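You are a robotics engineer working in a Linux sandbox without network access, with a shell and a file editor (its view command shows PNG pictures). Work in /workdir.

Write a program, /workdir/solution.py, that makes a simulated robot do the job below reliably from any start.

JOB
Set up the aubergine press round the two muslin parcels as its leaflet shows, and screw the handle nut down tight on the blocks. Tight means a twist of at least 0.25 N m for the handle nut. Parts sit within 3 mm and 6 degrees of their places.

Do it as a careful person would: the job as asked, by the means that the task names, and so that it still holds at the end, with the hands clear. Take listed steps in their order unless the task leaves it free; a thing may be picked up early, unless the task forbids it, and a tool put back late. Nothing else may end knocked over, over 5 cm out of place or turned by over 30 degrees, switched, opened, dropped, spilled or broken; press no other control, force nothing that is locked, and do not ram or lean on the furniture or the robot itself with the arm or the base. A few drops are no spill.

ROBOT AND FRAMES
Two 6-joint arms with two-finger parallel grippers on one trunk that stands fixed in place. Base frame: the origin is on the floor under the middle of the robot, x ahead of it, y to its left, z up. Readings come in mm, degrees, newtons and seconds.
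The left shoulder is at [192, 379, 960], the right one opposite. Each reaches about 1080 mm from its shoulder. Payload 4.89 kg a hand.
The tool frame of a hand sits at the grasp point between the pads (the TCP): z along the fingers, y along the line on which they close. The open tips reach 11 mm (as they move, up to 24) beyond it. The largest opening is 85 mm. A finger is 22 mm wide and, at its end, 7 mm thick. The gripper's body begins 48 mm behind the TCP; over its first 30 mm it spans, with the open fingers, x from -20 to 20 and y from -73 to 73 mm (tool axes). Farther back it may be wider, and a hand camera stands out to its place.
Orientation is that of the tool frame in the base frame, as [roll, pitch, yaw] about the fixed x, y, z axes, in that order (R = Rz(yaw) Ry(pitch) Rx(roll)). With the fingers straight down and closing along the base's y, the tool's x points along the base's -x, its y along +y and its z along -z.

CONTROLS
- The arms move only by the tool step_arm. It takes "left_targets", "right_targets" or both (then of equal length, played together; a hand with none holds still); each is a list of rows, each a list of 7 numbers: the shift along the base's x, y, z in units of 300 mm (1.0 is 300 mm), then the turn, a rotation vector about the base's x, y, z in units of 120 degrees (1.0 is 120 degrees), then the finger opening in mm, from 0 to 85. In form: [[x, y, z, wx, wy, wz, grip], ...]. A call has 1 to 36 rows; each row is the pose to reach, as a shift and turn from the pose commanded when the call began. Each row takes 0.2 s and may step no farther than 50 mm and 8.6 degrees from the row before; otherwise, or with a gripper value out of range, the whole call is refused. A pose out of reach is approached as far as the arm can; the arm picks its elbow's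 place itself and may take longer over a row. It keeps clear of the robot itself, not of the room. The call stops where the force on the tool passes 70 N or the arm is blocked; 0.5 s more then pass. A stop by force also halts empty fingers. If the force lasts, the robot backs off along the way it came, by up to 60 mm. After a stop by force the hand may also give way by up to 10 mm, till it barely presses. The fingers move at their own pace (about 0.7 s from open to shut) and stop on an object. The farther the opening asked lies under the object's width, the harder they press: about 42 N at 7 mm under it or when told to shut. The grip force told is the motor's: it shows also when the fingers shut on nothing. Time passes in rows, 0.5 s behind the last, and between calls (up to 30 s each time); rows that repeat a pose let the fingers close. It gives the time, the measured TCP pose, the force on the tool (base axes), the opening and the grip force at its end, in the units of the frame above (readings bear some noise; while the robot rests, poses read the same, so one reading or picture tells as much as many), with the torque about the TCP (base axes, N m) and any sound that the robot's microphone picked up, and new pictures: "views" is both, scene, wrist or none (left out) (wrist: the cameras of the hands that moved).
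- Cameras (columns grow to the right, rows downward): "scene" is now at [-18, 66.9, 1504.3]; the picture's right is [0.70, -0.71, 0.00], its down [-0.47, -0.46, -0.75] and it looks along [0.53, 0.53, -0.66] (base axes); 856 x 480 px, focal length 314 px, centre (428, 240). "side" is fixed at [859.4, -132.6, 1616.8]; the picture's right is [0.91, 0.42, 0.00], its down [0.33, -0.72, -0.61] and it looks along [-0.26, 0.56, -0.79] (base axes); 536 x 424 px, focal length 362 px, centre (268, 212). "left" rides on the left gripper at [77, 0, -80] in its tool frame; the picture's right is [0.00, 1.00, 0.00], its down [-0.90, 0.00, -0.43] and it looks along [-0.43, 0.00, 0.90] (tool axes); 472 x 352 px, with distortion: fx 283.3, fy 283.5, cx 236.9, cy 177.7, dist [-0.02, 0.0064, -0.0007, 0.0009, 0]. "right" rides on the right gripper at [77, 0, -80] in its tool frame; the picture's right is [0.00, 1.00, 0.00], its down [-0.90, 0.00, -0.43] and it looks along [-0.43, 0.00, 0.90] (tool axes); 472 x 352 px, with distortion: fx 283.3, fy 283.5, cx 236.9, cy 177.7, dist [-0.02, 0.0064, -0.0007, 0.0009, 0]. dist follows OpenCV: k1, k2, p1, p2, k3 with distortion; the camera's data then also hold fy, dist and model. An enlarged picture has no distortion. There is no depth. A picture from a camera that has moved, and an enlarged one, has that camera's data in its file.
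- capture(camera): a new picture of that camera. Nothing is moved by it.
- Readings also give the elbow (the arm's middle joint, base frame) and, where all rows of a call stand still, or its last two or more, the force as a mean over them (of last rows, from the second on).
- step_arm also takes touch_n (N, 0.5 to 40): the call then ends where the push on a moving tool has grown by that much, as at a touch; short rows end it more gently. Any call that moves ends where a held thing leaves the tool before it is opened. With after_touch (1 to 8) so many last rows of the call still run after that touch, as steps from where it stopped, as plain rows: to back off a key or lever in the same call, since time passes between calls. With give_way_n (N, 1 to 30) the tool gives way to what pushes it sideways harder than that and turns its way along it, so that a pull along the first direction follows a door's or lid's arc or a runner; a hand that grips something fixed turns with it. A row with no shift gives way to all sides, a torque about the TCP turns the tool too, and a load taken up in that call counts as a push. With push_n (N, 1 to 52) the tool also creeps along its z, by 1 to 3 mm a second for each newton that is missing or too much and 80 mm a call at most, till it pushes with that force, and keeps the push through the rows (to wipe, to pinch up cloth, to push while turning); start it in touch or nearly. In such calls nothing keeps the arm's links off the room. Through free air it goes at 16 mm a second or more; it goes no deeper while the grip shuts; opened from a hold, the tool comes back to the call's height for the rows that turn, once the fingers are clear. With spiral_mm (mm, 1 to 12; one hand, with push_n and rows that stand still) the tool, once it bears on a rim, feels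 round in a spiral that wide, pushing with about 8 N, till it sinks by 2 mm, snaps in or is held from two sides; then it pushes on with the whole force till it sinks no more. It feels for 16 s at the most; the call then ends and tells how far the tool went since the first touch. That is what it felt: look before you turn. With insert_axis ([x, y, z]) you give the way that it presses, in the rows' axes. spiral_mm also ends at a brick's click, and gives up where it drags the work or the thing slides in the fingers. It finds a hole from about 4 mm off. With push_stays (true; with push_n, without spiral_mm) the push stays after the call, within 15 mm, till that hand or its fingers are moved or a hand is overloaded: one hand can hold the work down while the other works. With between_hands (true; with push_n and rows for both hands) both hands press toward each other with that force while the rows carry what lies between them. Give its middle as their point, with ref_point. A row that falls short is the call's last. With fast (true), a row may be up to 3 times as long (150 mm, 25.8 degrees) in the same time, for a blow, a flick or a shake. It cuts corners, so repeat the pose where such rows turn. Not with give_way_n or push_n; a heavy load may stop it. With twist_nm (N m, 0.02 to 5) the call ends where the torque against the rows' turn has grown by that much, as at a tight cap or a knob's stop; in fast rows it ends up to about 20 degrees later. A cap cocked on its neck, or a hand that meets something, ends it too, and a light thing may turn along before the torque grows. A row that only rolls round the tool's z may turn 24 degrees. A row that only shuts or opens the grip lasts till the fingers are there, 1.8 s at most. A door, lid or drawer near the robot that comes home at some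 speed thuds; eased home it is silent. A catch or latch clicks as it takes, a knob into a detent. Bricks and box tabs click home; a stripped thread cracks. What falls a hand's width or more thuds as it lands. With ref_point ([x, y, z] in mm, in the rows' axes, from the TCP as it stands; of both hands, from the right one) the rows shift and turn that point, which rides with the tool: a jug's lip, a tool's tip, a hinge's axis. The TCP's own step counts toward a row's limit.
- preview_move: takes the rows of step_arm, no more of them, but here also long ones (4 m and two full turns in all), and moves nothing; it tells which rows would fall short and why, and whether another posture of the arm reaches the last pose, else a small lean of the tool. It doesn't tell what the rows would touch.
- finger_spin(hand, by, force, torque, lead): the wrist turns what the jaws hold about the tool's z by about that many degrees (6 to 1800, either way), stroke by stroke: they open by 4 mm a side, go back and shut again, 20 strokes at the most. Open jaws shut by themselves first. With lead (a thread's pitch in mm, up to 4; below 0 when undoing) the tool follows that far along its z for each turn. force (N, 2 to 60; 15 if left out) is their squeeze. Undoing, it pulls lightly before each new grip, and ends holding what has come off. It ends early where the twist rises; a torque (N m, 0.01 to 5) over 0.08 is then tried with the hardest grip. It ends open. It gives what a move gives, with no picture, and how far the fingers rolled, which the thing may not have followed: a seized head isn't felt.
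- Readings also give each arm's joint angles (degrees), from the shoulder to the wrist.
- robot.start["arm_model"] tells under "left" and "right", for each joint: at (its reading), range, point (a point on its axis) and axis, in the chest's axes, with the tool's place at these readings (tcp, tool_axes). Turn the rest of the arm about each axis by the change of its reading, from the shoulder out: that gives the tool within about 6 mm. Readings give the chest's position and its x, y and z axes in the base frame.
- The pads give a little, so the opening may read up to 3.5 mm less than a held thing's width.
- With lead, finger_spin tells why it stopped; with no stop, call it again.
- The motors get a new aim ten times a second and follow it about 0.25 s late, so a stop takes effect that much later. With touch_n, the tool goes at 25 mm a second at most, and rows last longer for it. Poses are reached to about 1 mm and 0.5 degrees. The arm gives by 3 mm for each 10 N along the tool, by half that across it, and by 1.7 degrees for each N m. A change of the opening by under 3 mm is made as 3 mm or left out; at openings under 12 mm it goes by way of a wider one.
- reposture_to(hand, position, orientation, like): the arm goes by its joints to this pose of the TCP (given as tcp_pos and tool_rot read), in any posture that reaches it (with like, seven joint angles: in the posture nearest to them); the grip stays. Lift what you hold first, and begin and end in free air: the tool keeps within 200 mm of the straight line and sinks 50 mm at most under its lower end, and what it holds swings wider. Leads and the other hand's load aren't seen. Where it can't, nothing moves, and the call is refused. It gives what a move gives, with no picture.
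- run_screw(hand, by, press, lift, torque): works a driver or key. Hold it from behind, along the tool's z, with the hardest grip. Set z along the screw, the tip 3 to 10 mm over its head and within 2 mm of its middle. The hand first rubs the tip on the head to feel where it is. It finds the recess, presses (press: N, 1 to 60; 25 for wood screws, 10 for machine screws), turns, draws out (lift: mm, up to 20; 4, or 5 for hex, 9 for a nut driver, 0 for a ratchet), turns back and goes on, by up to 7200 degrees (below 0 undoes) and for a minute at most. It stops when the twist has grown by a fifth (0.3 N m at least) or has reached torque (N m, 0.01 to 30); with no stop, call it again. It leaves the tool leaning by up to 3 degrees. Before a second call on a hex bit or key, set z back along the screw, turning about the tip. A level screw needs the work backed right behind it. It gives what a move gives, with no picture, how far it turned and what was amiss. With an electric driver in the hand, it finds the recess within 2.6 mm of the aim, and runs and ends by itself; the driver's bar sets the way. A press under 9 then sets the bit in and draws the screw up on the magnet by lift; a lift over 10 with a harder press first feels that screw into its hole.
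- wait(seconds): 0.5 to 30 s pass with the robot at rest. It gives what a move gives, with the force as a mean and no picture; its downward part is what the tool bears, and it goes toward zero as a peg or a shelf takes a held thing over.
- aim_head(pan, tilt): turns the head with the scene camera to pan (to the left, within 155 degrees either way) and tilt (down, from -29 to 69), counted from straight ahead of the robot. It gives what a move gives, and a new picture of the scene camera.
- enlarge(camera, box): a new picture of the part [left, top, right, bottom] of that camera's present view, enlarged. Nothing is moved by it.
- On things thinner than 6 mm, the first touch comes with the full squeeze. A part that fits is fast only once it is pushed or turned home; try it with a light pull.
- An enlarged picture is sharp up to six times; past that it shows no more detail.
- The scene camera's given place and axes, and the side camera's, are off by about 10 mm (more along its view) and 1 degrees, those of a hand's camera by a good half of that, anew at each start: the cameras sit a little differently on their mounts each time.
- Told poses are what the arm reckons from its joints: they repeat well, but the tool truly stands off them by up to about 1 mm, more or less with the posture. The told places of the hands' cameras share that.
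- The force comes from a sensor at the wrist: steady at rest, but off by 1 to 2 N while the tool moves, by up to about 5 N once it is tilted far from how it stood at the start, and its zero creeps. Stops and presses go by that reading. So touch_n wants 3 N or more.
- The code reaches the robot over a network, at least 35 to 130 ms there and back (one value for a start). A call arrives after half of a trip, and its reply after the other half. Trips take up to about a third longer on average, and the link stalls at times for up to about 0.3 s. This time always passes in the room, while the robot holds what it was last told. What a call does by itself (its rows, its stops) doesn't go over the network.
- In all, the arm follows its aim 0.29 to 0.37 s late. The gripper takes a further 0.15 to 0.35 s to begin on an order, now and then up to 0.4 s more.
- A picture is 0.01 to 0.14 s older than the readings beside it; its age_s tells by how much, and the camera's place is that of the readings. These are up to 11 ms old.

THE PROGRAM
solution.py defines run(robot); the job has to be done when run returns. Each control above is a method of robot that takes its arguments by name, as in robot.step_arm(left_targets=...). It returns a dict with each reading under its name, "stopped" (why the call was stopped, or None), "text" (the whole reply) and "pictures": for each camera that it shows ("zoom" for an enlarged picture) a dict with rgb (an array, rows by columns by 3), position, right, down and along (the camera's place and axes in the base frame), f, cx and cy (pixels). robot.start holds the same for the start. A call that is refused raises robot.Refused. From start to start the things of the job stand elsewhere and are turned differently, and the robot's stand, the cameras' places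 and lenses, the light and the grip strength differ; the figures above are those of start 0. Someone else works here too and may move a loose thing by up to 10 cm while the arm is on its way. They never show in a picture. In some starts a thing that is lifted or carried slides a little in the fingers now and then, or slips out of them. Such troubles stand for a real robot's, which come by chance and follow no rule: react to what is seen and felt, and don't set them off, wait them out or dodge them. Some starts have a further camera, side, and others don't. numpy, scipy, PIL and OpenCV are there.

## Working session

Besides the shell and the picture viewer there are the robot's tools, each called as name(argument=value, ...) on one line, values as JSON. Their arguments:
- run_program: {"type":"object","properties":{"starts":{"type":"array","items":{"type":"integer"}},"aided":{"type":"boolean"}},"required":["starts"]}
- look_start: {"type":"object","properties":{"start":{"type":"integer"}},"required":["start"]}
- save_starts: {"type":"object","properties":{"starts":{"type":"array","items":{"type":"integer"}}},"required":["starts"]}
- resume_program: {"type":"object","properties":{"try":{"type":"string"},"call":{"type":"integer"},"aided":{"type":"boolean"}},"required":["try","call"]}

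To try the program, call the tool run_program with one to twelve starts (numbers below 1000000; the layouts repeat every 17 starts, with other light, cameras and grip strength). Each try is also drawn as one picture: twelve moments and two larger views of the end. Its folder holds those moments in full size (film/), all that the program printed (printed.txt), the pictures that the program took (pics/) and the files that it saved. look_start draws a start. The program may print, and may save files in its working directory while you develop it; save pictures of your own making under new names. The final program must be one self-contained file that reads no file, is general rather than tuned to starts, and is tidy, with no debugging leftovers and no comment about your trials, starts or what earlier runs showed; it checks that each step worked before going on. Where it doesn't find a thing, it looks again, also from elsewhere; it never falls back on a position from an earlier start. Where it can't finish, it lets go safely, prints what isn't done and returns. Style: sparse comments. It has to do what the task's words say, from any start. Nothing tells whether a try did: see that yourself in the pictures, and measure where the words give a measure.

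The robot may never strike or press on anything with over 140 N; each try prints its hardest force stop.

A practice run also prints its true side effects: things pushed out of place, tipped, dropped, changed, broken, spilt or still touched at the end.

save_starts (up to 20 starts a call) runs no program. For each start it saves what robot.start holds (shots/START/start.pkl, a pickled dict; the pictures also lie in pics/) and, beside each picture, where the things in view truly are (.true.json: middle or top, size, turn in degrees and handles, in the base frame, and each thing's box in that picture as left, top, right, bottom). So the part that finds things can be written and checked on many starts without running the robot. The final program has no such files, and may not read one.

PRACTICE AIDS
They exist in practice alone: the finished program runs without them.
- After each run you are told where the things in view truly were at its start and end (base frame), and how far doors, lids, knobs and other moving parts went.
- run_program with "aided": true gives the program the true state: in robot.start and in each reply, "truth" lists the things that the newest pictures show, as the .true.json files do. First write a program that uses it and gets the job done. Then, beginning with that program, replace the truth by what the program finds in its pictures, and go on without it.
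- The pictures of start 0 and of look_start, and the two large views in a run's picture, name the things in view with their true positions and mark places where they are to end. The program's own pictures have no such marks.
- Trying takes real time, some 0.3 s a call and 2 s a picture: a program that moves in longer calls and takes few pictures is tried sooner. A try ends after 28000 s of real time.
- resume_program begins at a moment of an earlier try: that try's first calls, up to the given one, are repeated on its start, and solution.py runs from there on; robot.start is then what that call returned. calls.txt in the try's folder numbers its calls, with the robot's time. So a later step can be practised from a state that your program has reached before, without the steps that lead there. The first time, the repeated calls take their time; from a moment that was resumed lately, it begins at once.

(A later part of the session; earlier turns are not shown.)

View /workdir/m0.png

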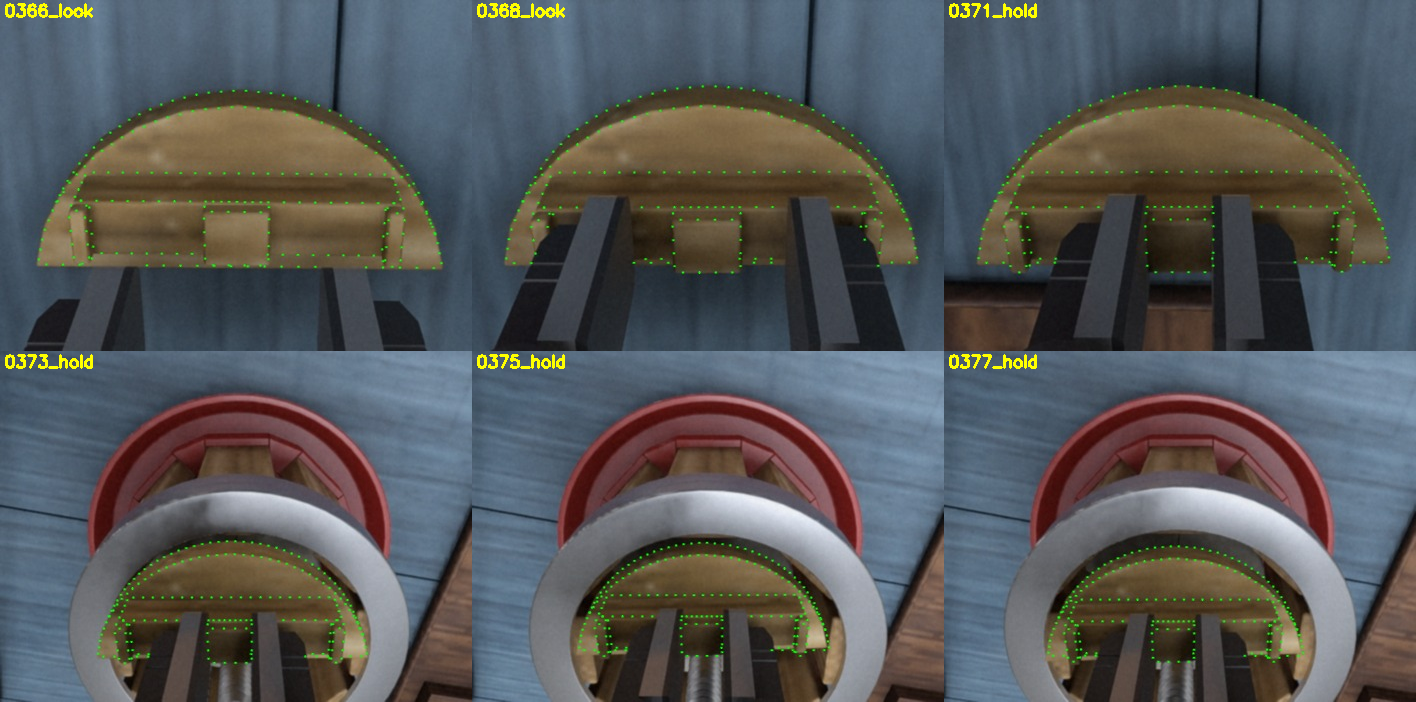

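View /workdir/runs/015_start9/film.png

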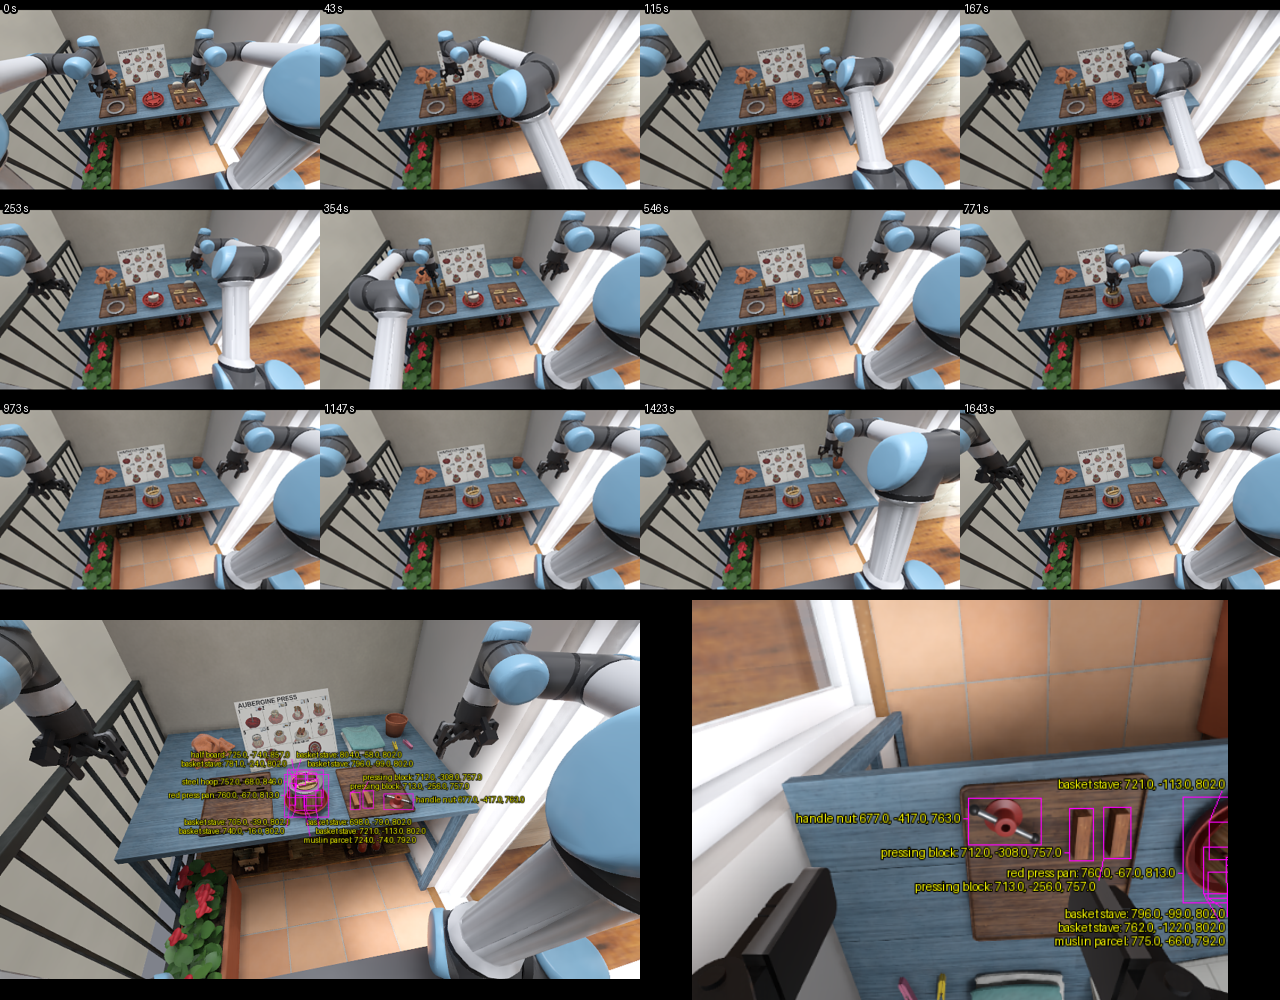

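```bash
cd /workdir; ls; ls dev src; wc -l src/*.py; cat src/a_shapes.py
```

```text
dev
k0.py
m0.png
m1.png
pics
runs
shots
solution.py
src
start0
tr.py
dev:
P16.pkl
P16b.pkl
P16c.pkl
build.sh
c16.pkl
cal.pkl
dv.py
ed.py
g1.py
g2.py
g3.py
g4.py
g5.py
g6.py
g7.py
lay.py
mont.py
mv.py
old_b_tail.py
rec.py
sim.py
sol.py
src_old
t1.py
t2.py
t3.py
t4.py
t5.py
t6.py
t7.py
t8.py
t9.py
tp.py
tt.py
v0.py
x0.py
x1.py
x2.py
x3.py
x4.py
x5.py

src:
a_shapes.py
b_vision.py
c_search.py
d_arm.py
e_grasps.py
f_job.py
  269 src/a_shapes.py
  149 src/b_vision.py
  178 src/c_search.py
  203 src/d_arm.py
  149 src/e_grasps.py
  532 src/f_job.py
 1480 total
"""Sets up the aubergine press in the leaflet's order and tightens its handle nut.

Lengths are in mm, angles in degrees, poses are 4x4 matrices in the base frame.
"""
from collections import Counter, namedtuple
from functools import lru_cache
from itertools import islice, product

import cv2
import numpy as np
from numpy.linalg import inv, norm
from scipy.ndimage import gaussian_filter, maximum_filter
from scipy.optimize import least_squares, linear_sum_assignment
from scipy.spatial import ConvexHull
from scipy.spatial.transform import Rotation

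TABLE, TRAY = 740.0, 745.0
HANDS = ("left", "right")
UP = np.array([0.0, 0.0, 1.0])


class Trouble(Exception):
    """A step went wrong; it may be tried again."""


class Lost(Trouble):
    def __init__(self, body):
        super().__init__(f"the {body.shape.name} isn't where it was")
        self.body = body


# ---------------------------------------------------------------- poses

def shift(x=0.0, y=0.0, z=0.0):
    pose = np.eye(4)
    pose[:3, 3] = x, y, z
    return pose


def turn(x=0.0, y=0.0, z=0.0):
    pose = np.eye(4)
    pose[:3, :3] = Rotation.from_rotvec([x, y, z], degrees=True).as_matrix()
    return pose


def at(x, y, z, yaw=0.0):
    return shift(x, y, z) @ turn(z=yaw)


def twist(six):
    return shift(*six[:3]) @ turn(*six[3:])


def untwist(pose):
    return np.r_[pose[:3, 3], Rotation.from_matrix(pose[:3, :3]).as_rotvec(degrees=True)]


def apply(pose, points):
    return np.asarray(points, float) @ pose[:3, :3].T + pose[:3, 3]


def raised(pose, height):
    return shift(z=height) @ pose


def wrap(angle, period=360.0):
    return (angle + period / 2) % period - period / 2


def heading(vector):
    return np.degrees(np.arctan2(vector[1], vector[0]))


def lean(pose):
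    return np.degrees(np.arccos(min(1.0, abs(pose[2, 2]))))


DOWN = turn(y=180)


# ---------------------------------------------------------------- shapes

def line(a, b, faces=(UP, UP), smooth=False, step=3.0):
    """Edge samples; a row holds point, tangent, both face normals and a flag for rounded edges."""
    a, b = np.array(a, float), np.array(b, float)
    count = int(np.clip(round(norm(b - a) / step), 1, 24))
    points = a + np.outer((np.arange(count) + 0.5) / count, b - a)
    return np.c_[points, np.tile(np.r_[(b - a) / norm(b - a), faces[0], faces[1], smooth], (count, 1))]


def arc(radius, count=24, start=0.0, end=360.0):
    angles = np.radians(np.linspace(start, end, count, endpoint=end - start < 360))
    return radius * np.c_[np.cos(angles), np.sin(angles)]


def rectangle(x0, x1, y0, y1):
    return np.array([(x0, y0), (x1, y0), (x1, y1), (x0, y1)], float)


def outline(corners, z):
    return np.vstack([line((*a, z), (*b, z)) for a, b in zip(corners, np.roll(corners, -1, 0))])


def circle(radius, z):
    count = int(np.clip(2 * radius, 16, 96))
    return outline(arc(radius / np.cos(np.pi / count), count), z)


def prism(corners, z0, z1):
    return np.array([(x, y, z) for x, y in corners for z in (z0, z1)])


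def box(x0, x1, y0, y1, z0, z1):
    return prism(rectangle(x0, x1, y0, y1), z0, z1)


def segment(radius, flat, trim=0.0):
    """A disc's part beyond y = flat, with its two tips cut off by trim."""
    start = np.degrees(np.arcsin(flat / radius)) + trim
    corners = arc(radius, 17, start, 180 - start)
    return np.vstack([corners, [(x, flat) for x in corners[[-1, 0], 0]]]) if trim else corners


def moved_edges(pose, edges):
    vectors = edges[:, 3:12].reshape(-1, 3, 3) @ pose[:3, :3].T
    return np.c_[apply(pose, edges[:, :3]), vectors.reshape(-1, 9), edges[:, 12]]


def convex(points):
    """Face planes and edge samples of the points' convex hull."""
    hull = ConvexHull(points)
    edges = []
    for i, neighbours in enumerate(hull.neighbors):
        for k, j in enumerate(neighbours):
            faces = hull.equations[[i, j], :3]
            if j > i and faces[0] @ faces[1] < 0.9999:
                a, b = points[np.delete(hull.simplices[i], k)]
                edges.append(line(a, b, faces, faces[0] @ faces[1] > 0.68))
    return np.unique(hull.equations.round(4) + 0.0, axis=0), np.vstack(edges)


class Shape:
    """A union of convex pieces, with the edges that a camera can find on it.

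    It looks the same after a turn by period; tint is its colour's difference from the table's.
    """

    def __init__(self, name, pieces, edges=None, marks=(), period=360, tint=None):
        planes, own = zip(*map(convex, pieces))
        self.name, self.period, self.tint = name, period, tint
        self.planes = np.vstack(planes)
        self.first = np.cumsum([0] + [len(p) for p in planes[:-1]])
        self.corners = np.vstack(pieces)
        self.points = np.vstack([self.corners] + [e[:, :3] for e in own] + [p.mean(0) for p in pieces])
        self.edges = np.vstack([*(own if edges is None else edges), *marks])
        self.middle = (self.corners.min(0) + self.corners.max(0)) / 2
        self.radius = norm(self.corners - self.middle, axis=1).max()

    def distance(self, points):
        heights = points @ self.planes[:, :3].T + self.planes[:, 3]
        return np.maximum.reduceat(heights, self.first, axis=1).min(1)

    def hides(self, points, eye):
        near = points @ self.planes[:, :3].T + self.planes[:, 3] + 0.25
        rate = self.planes[:, :3] @ eye + self.planes[:, 3] + 0.25 - near + 1e-9
        cross = -near / rate
        enter = np.maximum.reduceat(np.where(rate < 0, cross, 0), self.first, axis=1)
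        leave = np.minimum.reduceat(np.where(rate > 0, cross, 1), self.first, axis=1)
        return (np.maximum(enter, 0) < np.minimum(leave, 1)).any(1)


class Body:
    def __init__(self, shape, pose):
        self.shape, self.pose = shape, pose

    @property
    def middle(self):
        return apply(self.pose, self.shape.middle)

    @property
    def heights(self):
        z = apply(self.pose, self.shape.corners)[:, 2]
        return z.min(), z.max()

    def distance(self, points):
        return self.shape.distance(apply(inv(self.pose), points))

    def gap(self, other, limit=30.0):
        """A lower bound of the distance between two bodies, at most limit."""
        gap = limit
        if norm(self.middle - other.middle) < self.shape.radius + other.shape.radius + limit:
            for a, b in ((self, other), (other, self)):
                points = apply(inv(a.pose) @ b.pose, b.shape.points)
                low, high = a.shape.corners.min(0) - limit, a.shape.corners.max(0) + limit
                points = points[((points > low) & (points < high)).all(1)]
                if len(points):
                    gap = min(gap, a.shape.distance(points).min())
        return gap


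# Heights over the pan's foot, and the radii of the slots and of the blocks' seats.
SLOT_FLOOR, PLATFORM, SPINDLE_TOP = 11.5, 25.5, 146.0
SLOT_RADIUS, SEAT_OFFSET = 54.25, 17.6


def pan_shape():
    spindle = prism(arc(5.9), PLATFORM, SPINDLE_TOP - 1)
    slot = np.vstack([outline(rectangle(47.6, 60.9, -16.7, 16.7), PLATFORM),
                      line((64.3, -16.7, PLATFORM), (64.3, 16.7, PLATFORM)),
                      line((64.3, 16.7, PLATFORM), (57.3, 33.7, PLATFORM))])
    rod = convex(spindle)[1]
    edges = [moved_edges(turn(z=a), slot) for a in range(0, 360, 45)]
    edges += [circle(86.3, 26.8), rod[(rod[:, 12] > 0) & (rod[:, 2] > 40)]]
    edges += [line((-45, y, PLATFORM + 7), (45, y, PLATFORM + 7)) for y in (-2.9, 2.9)]
    return Shape("pan", [prism(arc(86.5), 0, PLATFORM), box(-45, 45, -3, 3, PLATFORM, PLATFORM + 7),
                         spindle, box(-11, 11, -103, -86, 16, PLATFORM)], edges, period=45, tint=(78, -14))


def hoop_shape():
    pieces = [prism(np.vstack([arc(52, 2, a, a + 22.5), arc(67, 3, a, a + 22.5)]), 0, 19)
              for a in np.arange(0, 360, 22.5)]
    return Shape("hoop", pieces, [circle(66.1, 19), circle(51.4, 19)], period=5, tint=(10, -9))


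def nut_shape():
    ball = np.vstack([prism(arc(7.5 * np.cos(a), 12), -7.5 * np.sin(a), 7.5 * np.sin(a)) for a in (0.3, 0.8, 1.3)])
    bar = apply(shift(z=26) @ turn(y=90), prism(arc(5, 16), -43, 43))
    flange = np.vstack([prism(arc(28, 32), 0, 3), prism(arc(14, 32), 0, 8)])
    hub = prism(arc(14, 32), 0, 36.5)
    return Shape("handle nut", [hub, flange, bar, ball + (48, 0, 26), ball + (-48, 0, 26)],
                 marks=[circle(6.1, 36.5)], period=180, tint=(78, -14))


def parcel_shape():
    layers = ((2.8, 0), (0.8, 0.8), (0, 2.8), (0, 48.3), (0.8, 50), (2.5, 50.8))
    points = [(x, y, z) for inset, z in layers for x, y in segment(43.2 - inset, 7.2 + inset, 8.5)]
    string = line((0, 12, 51.2), (0, 39, 51.2), step=1.2)
    return Shape("parcel", [np.array(points)], marks=[string], tint=(18, -21))


PAN, HOOP, NUT, PARCEL = pan_shape(), hoop_shape(), nut_shape(), parcel_shape()
STAVE = Shape("stave", [box(-16, 16, -6, 6, 0, 100)], period=180, tint=(31, -42))
BLOCK = Shape("block", [box(-10, 10, -36, 36, 0, 24)], period=180, tint=(50, -39))
BOARD = Shape("half board", [prism(segment(45.6, 7.6), 0, 9.5), box(-32, 32, 18.6, 30.6, 9.5, 22)]
              + [box(a, b, 18.6, 30.6, 22, 26) for a, b in ((-32, -29), (-6.2, 6.2), (29, 32))], tint=(29, -44))
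LEAFLET = Shape("leaflet", [np.array([(x, y, z) for x in (-225, 225) for y, z in ((-12, 0), (142, 268), (200, 0))], float)])


def tip_reach(opening):
    """How far the fingertips stand beyond the TCP."""
    return 11 + 0.925 * (np.sqrt(57.15 ** 2 - (opening / 2 - 4.9) ** 2) - 43.05)


@lru_cache(maxsize=None)
def gripper(opening):
    half, tip = opening / 2, tip_reach(opening)
    knee = 68 + 0.06 * opening
    links = [(11, rectangle(half, half + 6.7, tip - 37.5, tip)),
             (8, rectangle(half + 6.5, half + 12.5, tip - 40, tip - 6)),
             (13.5, np.array([(1.5, -38), (13, -38), (30, -46), (33, -52), (24, -58), (1.5, -48)]) + (half, tip)),
             (15, [(half + 33, tip - 50), (half + 20, tip - 56), (38, -95), (knee, -68 - opening / 4), (knee, -100)]),
             (19.5, [(half + 2, tip - 41), (half + 14, tip - 41), (half + 14, tip - 49), (7, -77), (19, -77)])]
    pieces = [np.array([(x, side * y, z) for x in (-width, width) for y, z in corners], float)
              for side in (-1, 1) for width, corners in links]
    pieces += [box(-20, 20, -40, 40, -98, -48), prism(arc(44, 8), -200, -95),
               box(-60, -36, -20, 20, -122, -78), box(60, 104, -18, 18, -113, -70)]
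    shape = Shape("gripper", pieces)
    shape.fingers = Shape("fingers", pieces[:11])
    return shape
```

```bash
cd /workdir; cat src/b_vision.py src/c_search.py
```

```text
# ---------------------------------------------------------------- pictures

CAMERA = shift(77, 0, -80) @ turn(y=-25.5) @ turn(z=90)
HAND_PICTURE, HAND_FOCAL = np.array([472, 352]), 283.0


def camera_pose(picture):
    axes = np.array([picture["right"], picture["down"], picture["along"]]).T
    pose = shift(*picture["position"])
    pose[:3, :3] = Rotation.from_matrix(axes).as_matrix()
    return pose


def sample(image, pixels):
    flat = pixels.reshape(-1, pixels.shape[-2], 2).astype(np.float32)
    values = cv2.remap(image, flat, None, cv2.INTER_LINEAR, borderMode=cv2.BORDER_REPLICATE)
    return values.reshape(pixels.shape[:-1] + image.shape[2:])


class View:
    """A picture with its camera; mount is how far that sits off its told place, cast the table's colour in it."""

    def __init__(self, picture, mount=np.eye(4), opening=None, cast=(-12, 10)):
        rgb, self.cast = picture["rgb"], cast
        self.f, self.centre = picture["f"], np.array([picture["cx"], picture["cy"]]) - 0.5
        if "dist" in picture:
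            ideal = np.array([[self.f, 0, self.centre[0]], [0, self.f, self.centre[1]], [0, 0, 1]])
            lens = ideal.copy()
            lens[1, 1] = picture["fy"]
            rgb = cv2.undistort(rgb, lens, np.array(picture["dist"], float), None, ideal)
        self.rgb = cv2.GaussianBlur(rgb.astype(np.float32), (0, 0), 0.7)
        self.tone = 100 * np.sqrt(self.rgb / 255)
        self.size = np.array(rgb.shape[1::-1])
        self.told = camera_pose(picture)
        self.pose = self.told @ mount
        self.tool = self.told @ inv(CAMERA)
        self.screens = [] if opening is None else [Body(gripper(round(opening)).fingers, self.tool)]

    def project(self, points):
        local = apply(inv(self.pose), points)
        depth = np.maximum(local[..., 2], 1.0)
        return local[..., :2] / depth[..., None] * self.f + self.centre, depth

    def frames(self, points):
        pixels, _ = self.project(points)
        return ((pixels > 4) & (pixels < self.size - 5)).all(-1)

    def chroma(self, points):
        rgb = sample(self.rgb, self.project(points)[0]) + 1
        return 100 * np.log(rgb[..., ::2] / rgb[..., 1:2])

    def matches(self, points, tint):
        """From 0 to 1: how well the colours at the points agree with a tint."""
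        spread = 8 + 0.004 * (tint[0] - 25) ** 2, 8
        return np.exp(-(((self.chroma(points) - self.cast - tint) / spread) ** 2).sum(-1) / 4) * self.frames(points)

    def shows(self, points, bodies=()):
        seen = self.frames(points)
        eye = self.pose[:3, 3]
        for body in [*bodies, *self.screens]:
            rays = points - eye
            off = norm(np.cross(rays, body.middle - eye), axis=1) / norm(rays, axis=1)
            close = seen & (off < body.shape.radius)
            if close.any():
                local = inv(body.pose)
                seen[close] = ~body.shape.hides(apply(local, points[close]), apply(local, eye))
        return seen


def facing(edges, eye):
    """Which edge samples make a line for this eye, and the directions across them."""
    sight = eye - edges[:, :3]
    a, b = (edges[:, 6:9] * sight).sum(1) > 0, (edges[:, 9:12] * sight).sum(1) > 0
    across = np.cross(sight, edges[:, 3:6])
    return np.where(edges[:, 12] > 0, a != b, a | b) & (norm(across, axis=1) > 0.2 * norm(sight, axis=1)), across


def find_edges(view, body, others, window):
    """Looks across each visible edge of the body for the picture's edge.

    Gives the offsets in mm, their derivatives by the body's twist, and the contrasts.
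    """
    edges = moved_edges(body.pose, body.shape.edges)
    keep, across = facing(edges, view.pose[:3, 3])
    keep[keep] = view.shows(edges[keep, :3], [body, *others])
    if not keep.any():
        return np.zeros(0), np.zeros((0, 6)), np.zeros(0)
    points, across = edges[keep, :3], across[keep] / norm(across[keep], axis=1)[:, None]
    pixels, depth = view.project(points)
    along = view.project(points + edges[keep, 3:6])[0] - pixels
    along /= norm(along, axis=1)[:, None]
    normal = along[:, ::-1] * (-1, 1)
    scale = ((view.project(points + across)[0] - pixels) * normal).sum(1)
    reach = max(1.5, window * view.f / np.median(depth))
    steps = np.arange(-np.ceil(reach) - 1, np.ceil(reach) + 1.1, 0.5)
    comb = pixels[:, None] + steps[None, :, None] * normal[:, None]
    profile = sum(sample(view.tone, comb + k * along[:, None]) for k in (-2, 0, 2)) / 3
    slope = norm(profile[:, 2:] - profile[:, :-2], axis=2)
    left, middle, right = slope[:, :-2], slope[:, 1:-1], slope[:, 2:]
    merit = ((middle > left) & (middle >= right)) * np.sqrt(middle) * np.exp(-(steps[2:-2] / reach) ** 2)
    best = np.arange(len(points)), merit.argmax(1)
    fine = (left - right)[best] / np.minimum((left - 2 * middle + right)[best], -1e-6)
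    offsets = (steps[2:-2][best[1]] + 0.25 * np.clip(fine, -1, 1)) / scale
    local = across @ body.pose[:3, :3]
    jacobian = np.c_[local, np.radians(np.cross(body.shape.edges[keep, :3], local))]
    return offsets, jacobian, middle[best] * (merit[best] > 0)


def normal_equations(view, body, others, window):
    offsets, jacobian, contrast = find_edges(view, body, others, window)
    weights = np.clip(contrast / 4, 0, 1) ** 2 / (1 + (2.5 * offsets / window) ** 2) ** 2
    return jacobian.T * weights @ jacobian, jacobian.T * weights @ offsets


def on_level(body, spread=3.0, yaw=5.0, height=0.02, tilt=0.002):
    """How far a body may be off when it rests on a level surface, as a matrix of twists."""
    return np.kron(np.eye(2), body.pose[:3, :3].T) @ np.diag([spread, spread, height, tilt, tilt, yaw])


def in_fingers(body, tool, slide=3.0, swing=3.0):
    """How far a body may be off between a tool's pads, as a matrix of twists."""
    local = inv(body.pose) @ tool
    x, y, z = local[:3, :3].T
    pivot = local[:3, 3] + 15 * z
    slides = [np.r_[axis * size, 0, 0, 0] for axis, size in ((x, slide), (y, 1.0), (z, slide))]
    turns = [np.r_[np.radians(np.cross(pivot, axis)), axis] * size for axis, size in ((x, 0.2), (y, swing), (z, 0.5))]
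    return np.array(slides + turns).T


def fit(body, views, freedom, others=(), windows=(3, 2, 1.5, 1, 1)):
    """Moves the body, within its freedom, until its edges lie on those in the views."""
    start, x = body.pose, np.zeros(freedom.shape[1])
    for window in np.repeat(windows, 2):
        matrix, vector = map(sum, zip(*(normal_equations(v, body, others, window) for v in views)))
        x += np.linalg.solve(freedom.T @ matrix @ freedom + np.eye(len(x)), freedom.T @ vector - x)
        body.pose = start @ twist(freedom @ x)


def support(body, views, others=()):
    """The share of the body's visible edges that the views bear out."""
    hits = total = 0
    for view in views:
        offsets, _, contrast = find_edges(view, body, others, 2.5)
        slack = max(0.7, 0.7 * norm(body.middle - view.pose[:3, 3]) / view.f)
        hits += (np.clip(contrast / 3, 0, 1) * (abs(offsets) < slack)).sum()
        total += len(offsets)
    return hits / max(total, 30)


# ---------------------------------------------------------------- finding things

def ground(centre, half, step, z):
    axis = np.arange(-half, half + step / 2, step)
    x, y = np.meshgrid(axis + centre[0], axis + centre[1])
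    return np.dstack([x, y, np.full_like(x, z)])


def overlay(image, points, weights, step):
    """For each cell of a grid, the weighted sum of the image at the points round it."""
    cells = np.round(points[:, :2] / step).astype(int)
    half = abs(cells).max()
    kernel = np.zeros((2 * half + 1, 2 * half + 1), np.float32)
    np.add.at(kernel, (cells[:, 1] + half, cells[:, 0] + half), weights)
    return cv2.filter2D(image.astype(np.float32), -1, kernel, borderType=cv2.BORDER_CONSTANT)


def edge_field(views, grid, step):
    """The direction of the pictures' edges on a level grid, as complex numbers of twice their angle."""
    total, count = 0, 0
    for view in views:
        tone = sample(view.tone, view.project(grid)[0])
        square = ((cv2.Sobel(tone, -1, 0, 1) - 1j * cv2.Sobel(tone, -1, 1, 0)) ** 2).sum(-1) / (8 * step) ** 2
        framed = view.frames(grid)
        total, count = total + framed * square / (abs(square) + 2), count + framed
    return gaussian_filter(total / np.maximum(count, 1), 0.7)


def from_above(shape, rest):
    """The edges and the top face that a shape shows from straight above."""
    eye = 3000 * UP
    edges = moved_edges(rest, shape.edges)
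    edges = edges[facing(edges, eye)[0] & ~shape.hides(apply(inv(rest), edges[:, :3]), apply(inv(rest), eye))]
    heights = np.arange(0.5, min(Body(shape, rest).heights[1], 110), 2.0)
    cells = np.stack([ground((0, 0), 90, 3, z).reshape(-1, 3) for z in heights], 1)
    inside = Body(shape, rest).distance(cells.reshape(-1, 3)).reshape(cells.shape[:2]) < -0.2
    tops = np.c_[cells[:, 0, :2], (inside * heights).max(1)]
    return edges, tops[inside.any(1)]


def search(shape, views, centre, half, floor=TRAY, rest=np.eye(4), count=4, step=1.5):
    """The likeliest poses of a shape that rests on a level floor, by its outline and colour."""
    edges, face = from_above(shape, rest)
    levels = np.round(edges[:, 2] / 6)
    fields = {k: edge_field(views, ground(centre, half, step, floor + edges[levels == k, 2].mean()), step)
              for k in np.unique(levels) if (levels == k).mean() > 0.08}
    grid = ground(centre, half, step, floor + np.median(face[:, 2]))
    colour = sum(v.matches(grid, shape.tint) for v in views) / np.maximum(sum(v.frames(grid) for v in views), 1)
    yaws = np.arange(0, shape.period, min(9.0, 240 / shape.radius))
    scores = []
    for yaw in yaws:
        turned = moved_edges(turn(z=yaw), edges)
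        along = (turned[:, 3] + 1j * turned[:, 4]) ** 2 / len(edges)
        lines = sum(overlay(part(field), turned[levels == k], part(along[levels == k]), step)
                    for k, field in fields.items() for part in (np.real, np.imag))
        scores.append(lines * overlay(colour, apply(turn(z=yaw), face), 1 / len(face), step))
    best, which = np.max(scores, 0), np.argmax(scores, 0)
    peaks = np.argwhere((best == maximum_filter(best, 9)) & (best > 0.06))
    peaks = sorted(map(tuple, peaks), key=lambda cell: -best[cell])[:count]
    return [Body(shape, at(*grid[cell][:2], floor, yaws[which[cell]]) @ rest) for cell in peaks]


def likeness(body, rest, views, others=()):
    """From 0 to 1: how well a resting body's edges and colour agree with the views."""
    face = apply(body.pose @ inv(rest), from_above(body.shape, rest)[1])
    colour = sum(v.matches(face, body.shape.tint).sum() for v in views) / max(sum(v.frames(face).sum() for v in views), 1)
    return colour * support(body, views, others)


def bare_table(points, views, bodies=()):
    """For each point, how many views show bare table there and how many something else."""
    shown = np.array([v.shows(points, bodies) for v in views])
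    plain = np.array([norm(v.chroma(points) - v.cast, axis=1) < 20 for v in views])
    return (shown & plain).sum(0), (shown & ~plain).sum(0)


def settle(body, views, others=()):
    """Puts a body down on the table or on a tray, whichever lies round it."""
    low = body.heights[0]
    grid = ground(body.middle, body.shape.radius + 8, 3, low + 1).reshape(-1, 3)
    table, tray = bare_table(grid[abs(body.distance(grid) - 5) < 2.5], views, [body, *others])
    body.pose = raised(body.pose, (TABLE if table.sum() > 0.8 * tray.sum() else TRAY) - low)


def colours(view, points):
    """Hue, saturation and value at the points' places in the view; all zero outside it."""
    pixels, _ = view.project(points)
    hsv = cv2.cvtColor(sample(view.rgb, pixels).reshape(-1, 1, 3) / 255, cv2.COLOR_RGB2HSV)
    inside = ((pixels >= 0) & (pixels <= view.size - 1)).all(-1)
    hue, saturation, value = np.moveaxis(hsv.reshape(points.shape) * inside[..., None], -1, 0)
    return wrap(hue), saturation, value


def is_red(view, points):
    hue, saturation, _ = colours(view, points)
    return (abs(hue + 5) < 15) & (saturation > 0.22)


def spot_pan(view, centre, half):
    """The middle of the best red disc of the pan's size, or None."""
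    step = max(1.5, half / 250)
    grid = ground(centre, half, step, TABLE + PLATFORM)
    radius = norm(ground((0, 0), 110, step, 0), axis=2)
    disc, ring = radius < 86, (radius > 88) & (radius < 110)
    kernel = (disc / disc.sum() - ring / ring.sum()).astype(np.float32)
    score = cv2.filter2D(is_red(view, grid).astype(np.float32), -1, kernel, borderType=cv2.BORDER_CONSTANT)
    return grid.reshape(-1, 3)[score.argmax(), :2] if score.max() > 0.5 else None


def spot_leaflet(view, pan):
    """The leaflet: a sheet, paler than what lies round it, that leans back behind the pan."""
    def rim(margin):
        points = [(x, -margin) for x in np.linspace(-195, 195, 14)]
        points += [(side * (210 + margin), s) for side in (-1, 1) for s in np.linspace(20, 280, 7)]
        return [(x, 0.5 * s, 0.866 * s) for x, s in points]
    best, found = 0.45, None
    for yaw in heading(pan) - 90 + np.arange(-42, 43, 2):
        places = apply(at(*pan, TABLE, yaw), ground((0, 260), 180, 5, 0).reshape(-1, 3))
        inner, outer = (sample(view.rgb[..., 0], view.project(places[:, None] + apply(turn(z=yaw), rim(m)))[0])
                        for m in (-8, 8))
        score = np.tanh(4 * np.log((inner + 5) / (outer + 5))).mean(1)
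        if score.max() > best:
            best, found = score.max(), Body(LEAFLET, at(*places[score.argmax()], yaw))
    return found


def sight_pan(view, near):
    """The pan as a camera that may sit askew has it, but for eighths of a turn; None if it isn't there."""
    centre = spot_pan(view, near, 190)
    if centre is None:
        return None
    tries = [pan for z in (-12, -6, 0, 6, 12) for pan in search(PAN, [view], centre, 120, TABLE + z, count=1)]
    for pan in tries:
        fit(pan, [view], np.diag([5, 5, 8, 1, 1, 2]), windows=(2, 1.5, 1, 0.8))
    pan = max(tries, key=lambda p: support(p, [view]), default=None)
    return pan if pan and support(pan, [view]) > 0.72 else None


def turn_to_spout(sightings):
    """Turns the sighted pans by eighths to the yaw that has red at the spout's place and a rib across."""
    first = heading(sightings[0][1].pose[:, 0])
    merit = np.zeros(8)
    for view, pan in sightings:
        pan.pose = pan.pose @ turn(z=45 * round(wrap(first - heading(pan.pose[:, 0])) / 45))
        for k in range(8):
            turned = Body(PAN, pan.pose @ turn(z=45 * k))
            merit[k] += is_red(view, apply(turned.pose, box(-6, 6, -99, -92, 22, 23))).mean() + 8 * support(turned, [view])
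    for _, pan in sightings:
        pan.pose = pan.pose @ turn(z=45 * merit.argmax())


def solve_mount(sightings):
    """The hand camera's mount and the pan's pose from several sightings; None if they disagree."""
    turn_to_spout(sightings)
    terms = []
    for view, pan in sightings:
        fit(pan, [view], np.diag([2, 2, 2, 0.5, 0.5, 1]), windows=(1, 0.8))
        spread = inv(normal_equations(view, pan, (), 0.8)[0]) + np.diag([0.25, 0.25, 0.25, 0.08, 0.08, 0.08]) ** 2
        terms.append((view.told, inv(view.pose) @ pan.pose, np.linalg.cholesky(inv(spread)).T))

    def errors(x):
        pose = inv(at(x[6], x[7], TABLE, x[8]))
        return np.concatenate([w @ untwist(pose @ told @ twist(x[:6]) @ seen) for told, seen, w in terms]
                              + [x[:6] / [6, 6, 6, 0.6, 0.6, 0.6]])

    x = np.r_[np.zeros(6), pan.pose[:2, 3], heading(pan.pose[:, 0])]
    x = least_squares(errors, least_squares(errors, x).x, loss="cauchy", f_scale=2).x
    if abs(errors(x)).max() > 8:
        return None
    return twist(x[:6]), at(x[6], x[7], TABLE, x[8])


def table_colour(sightings):
    ring = np.vstack([prism(arc(radius), 0, 0) for radius in (100, 110, 120)])
    return np.median(np.vstack([v.chroma(apply(p.pose, ring))[v.shows(apply(p.pose, ring), [p])]
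                                for v, p in sightings]), axis=0)
```

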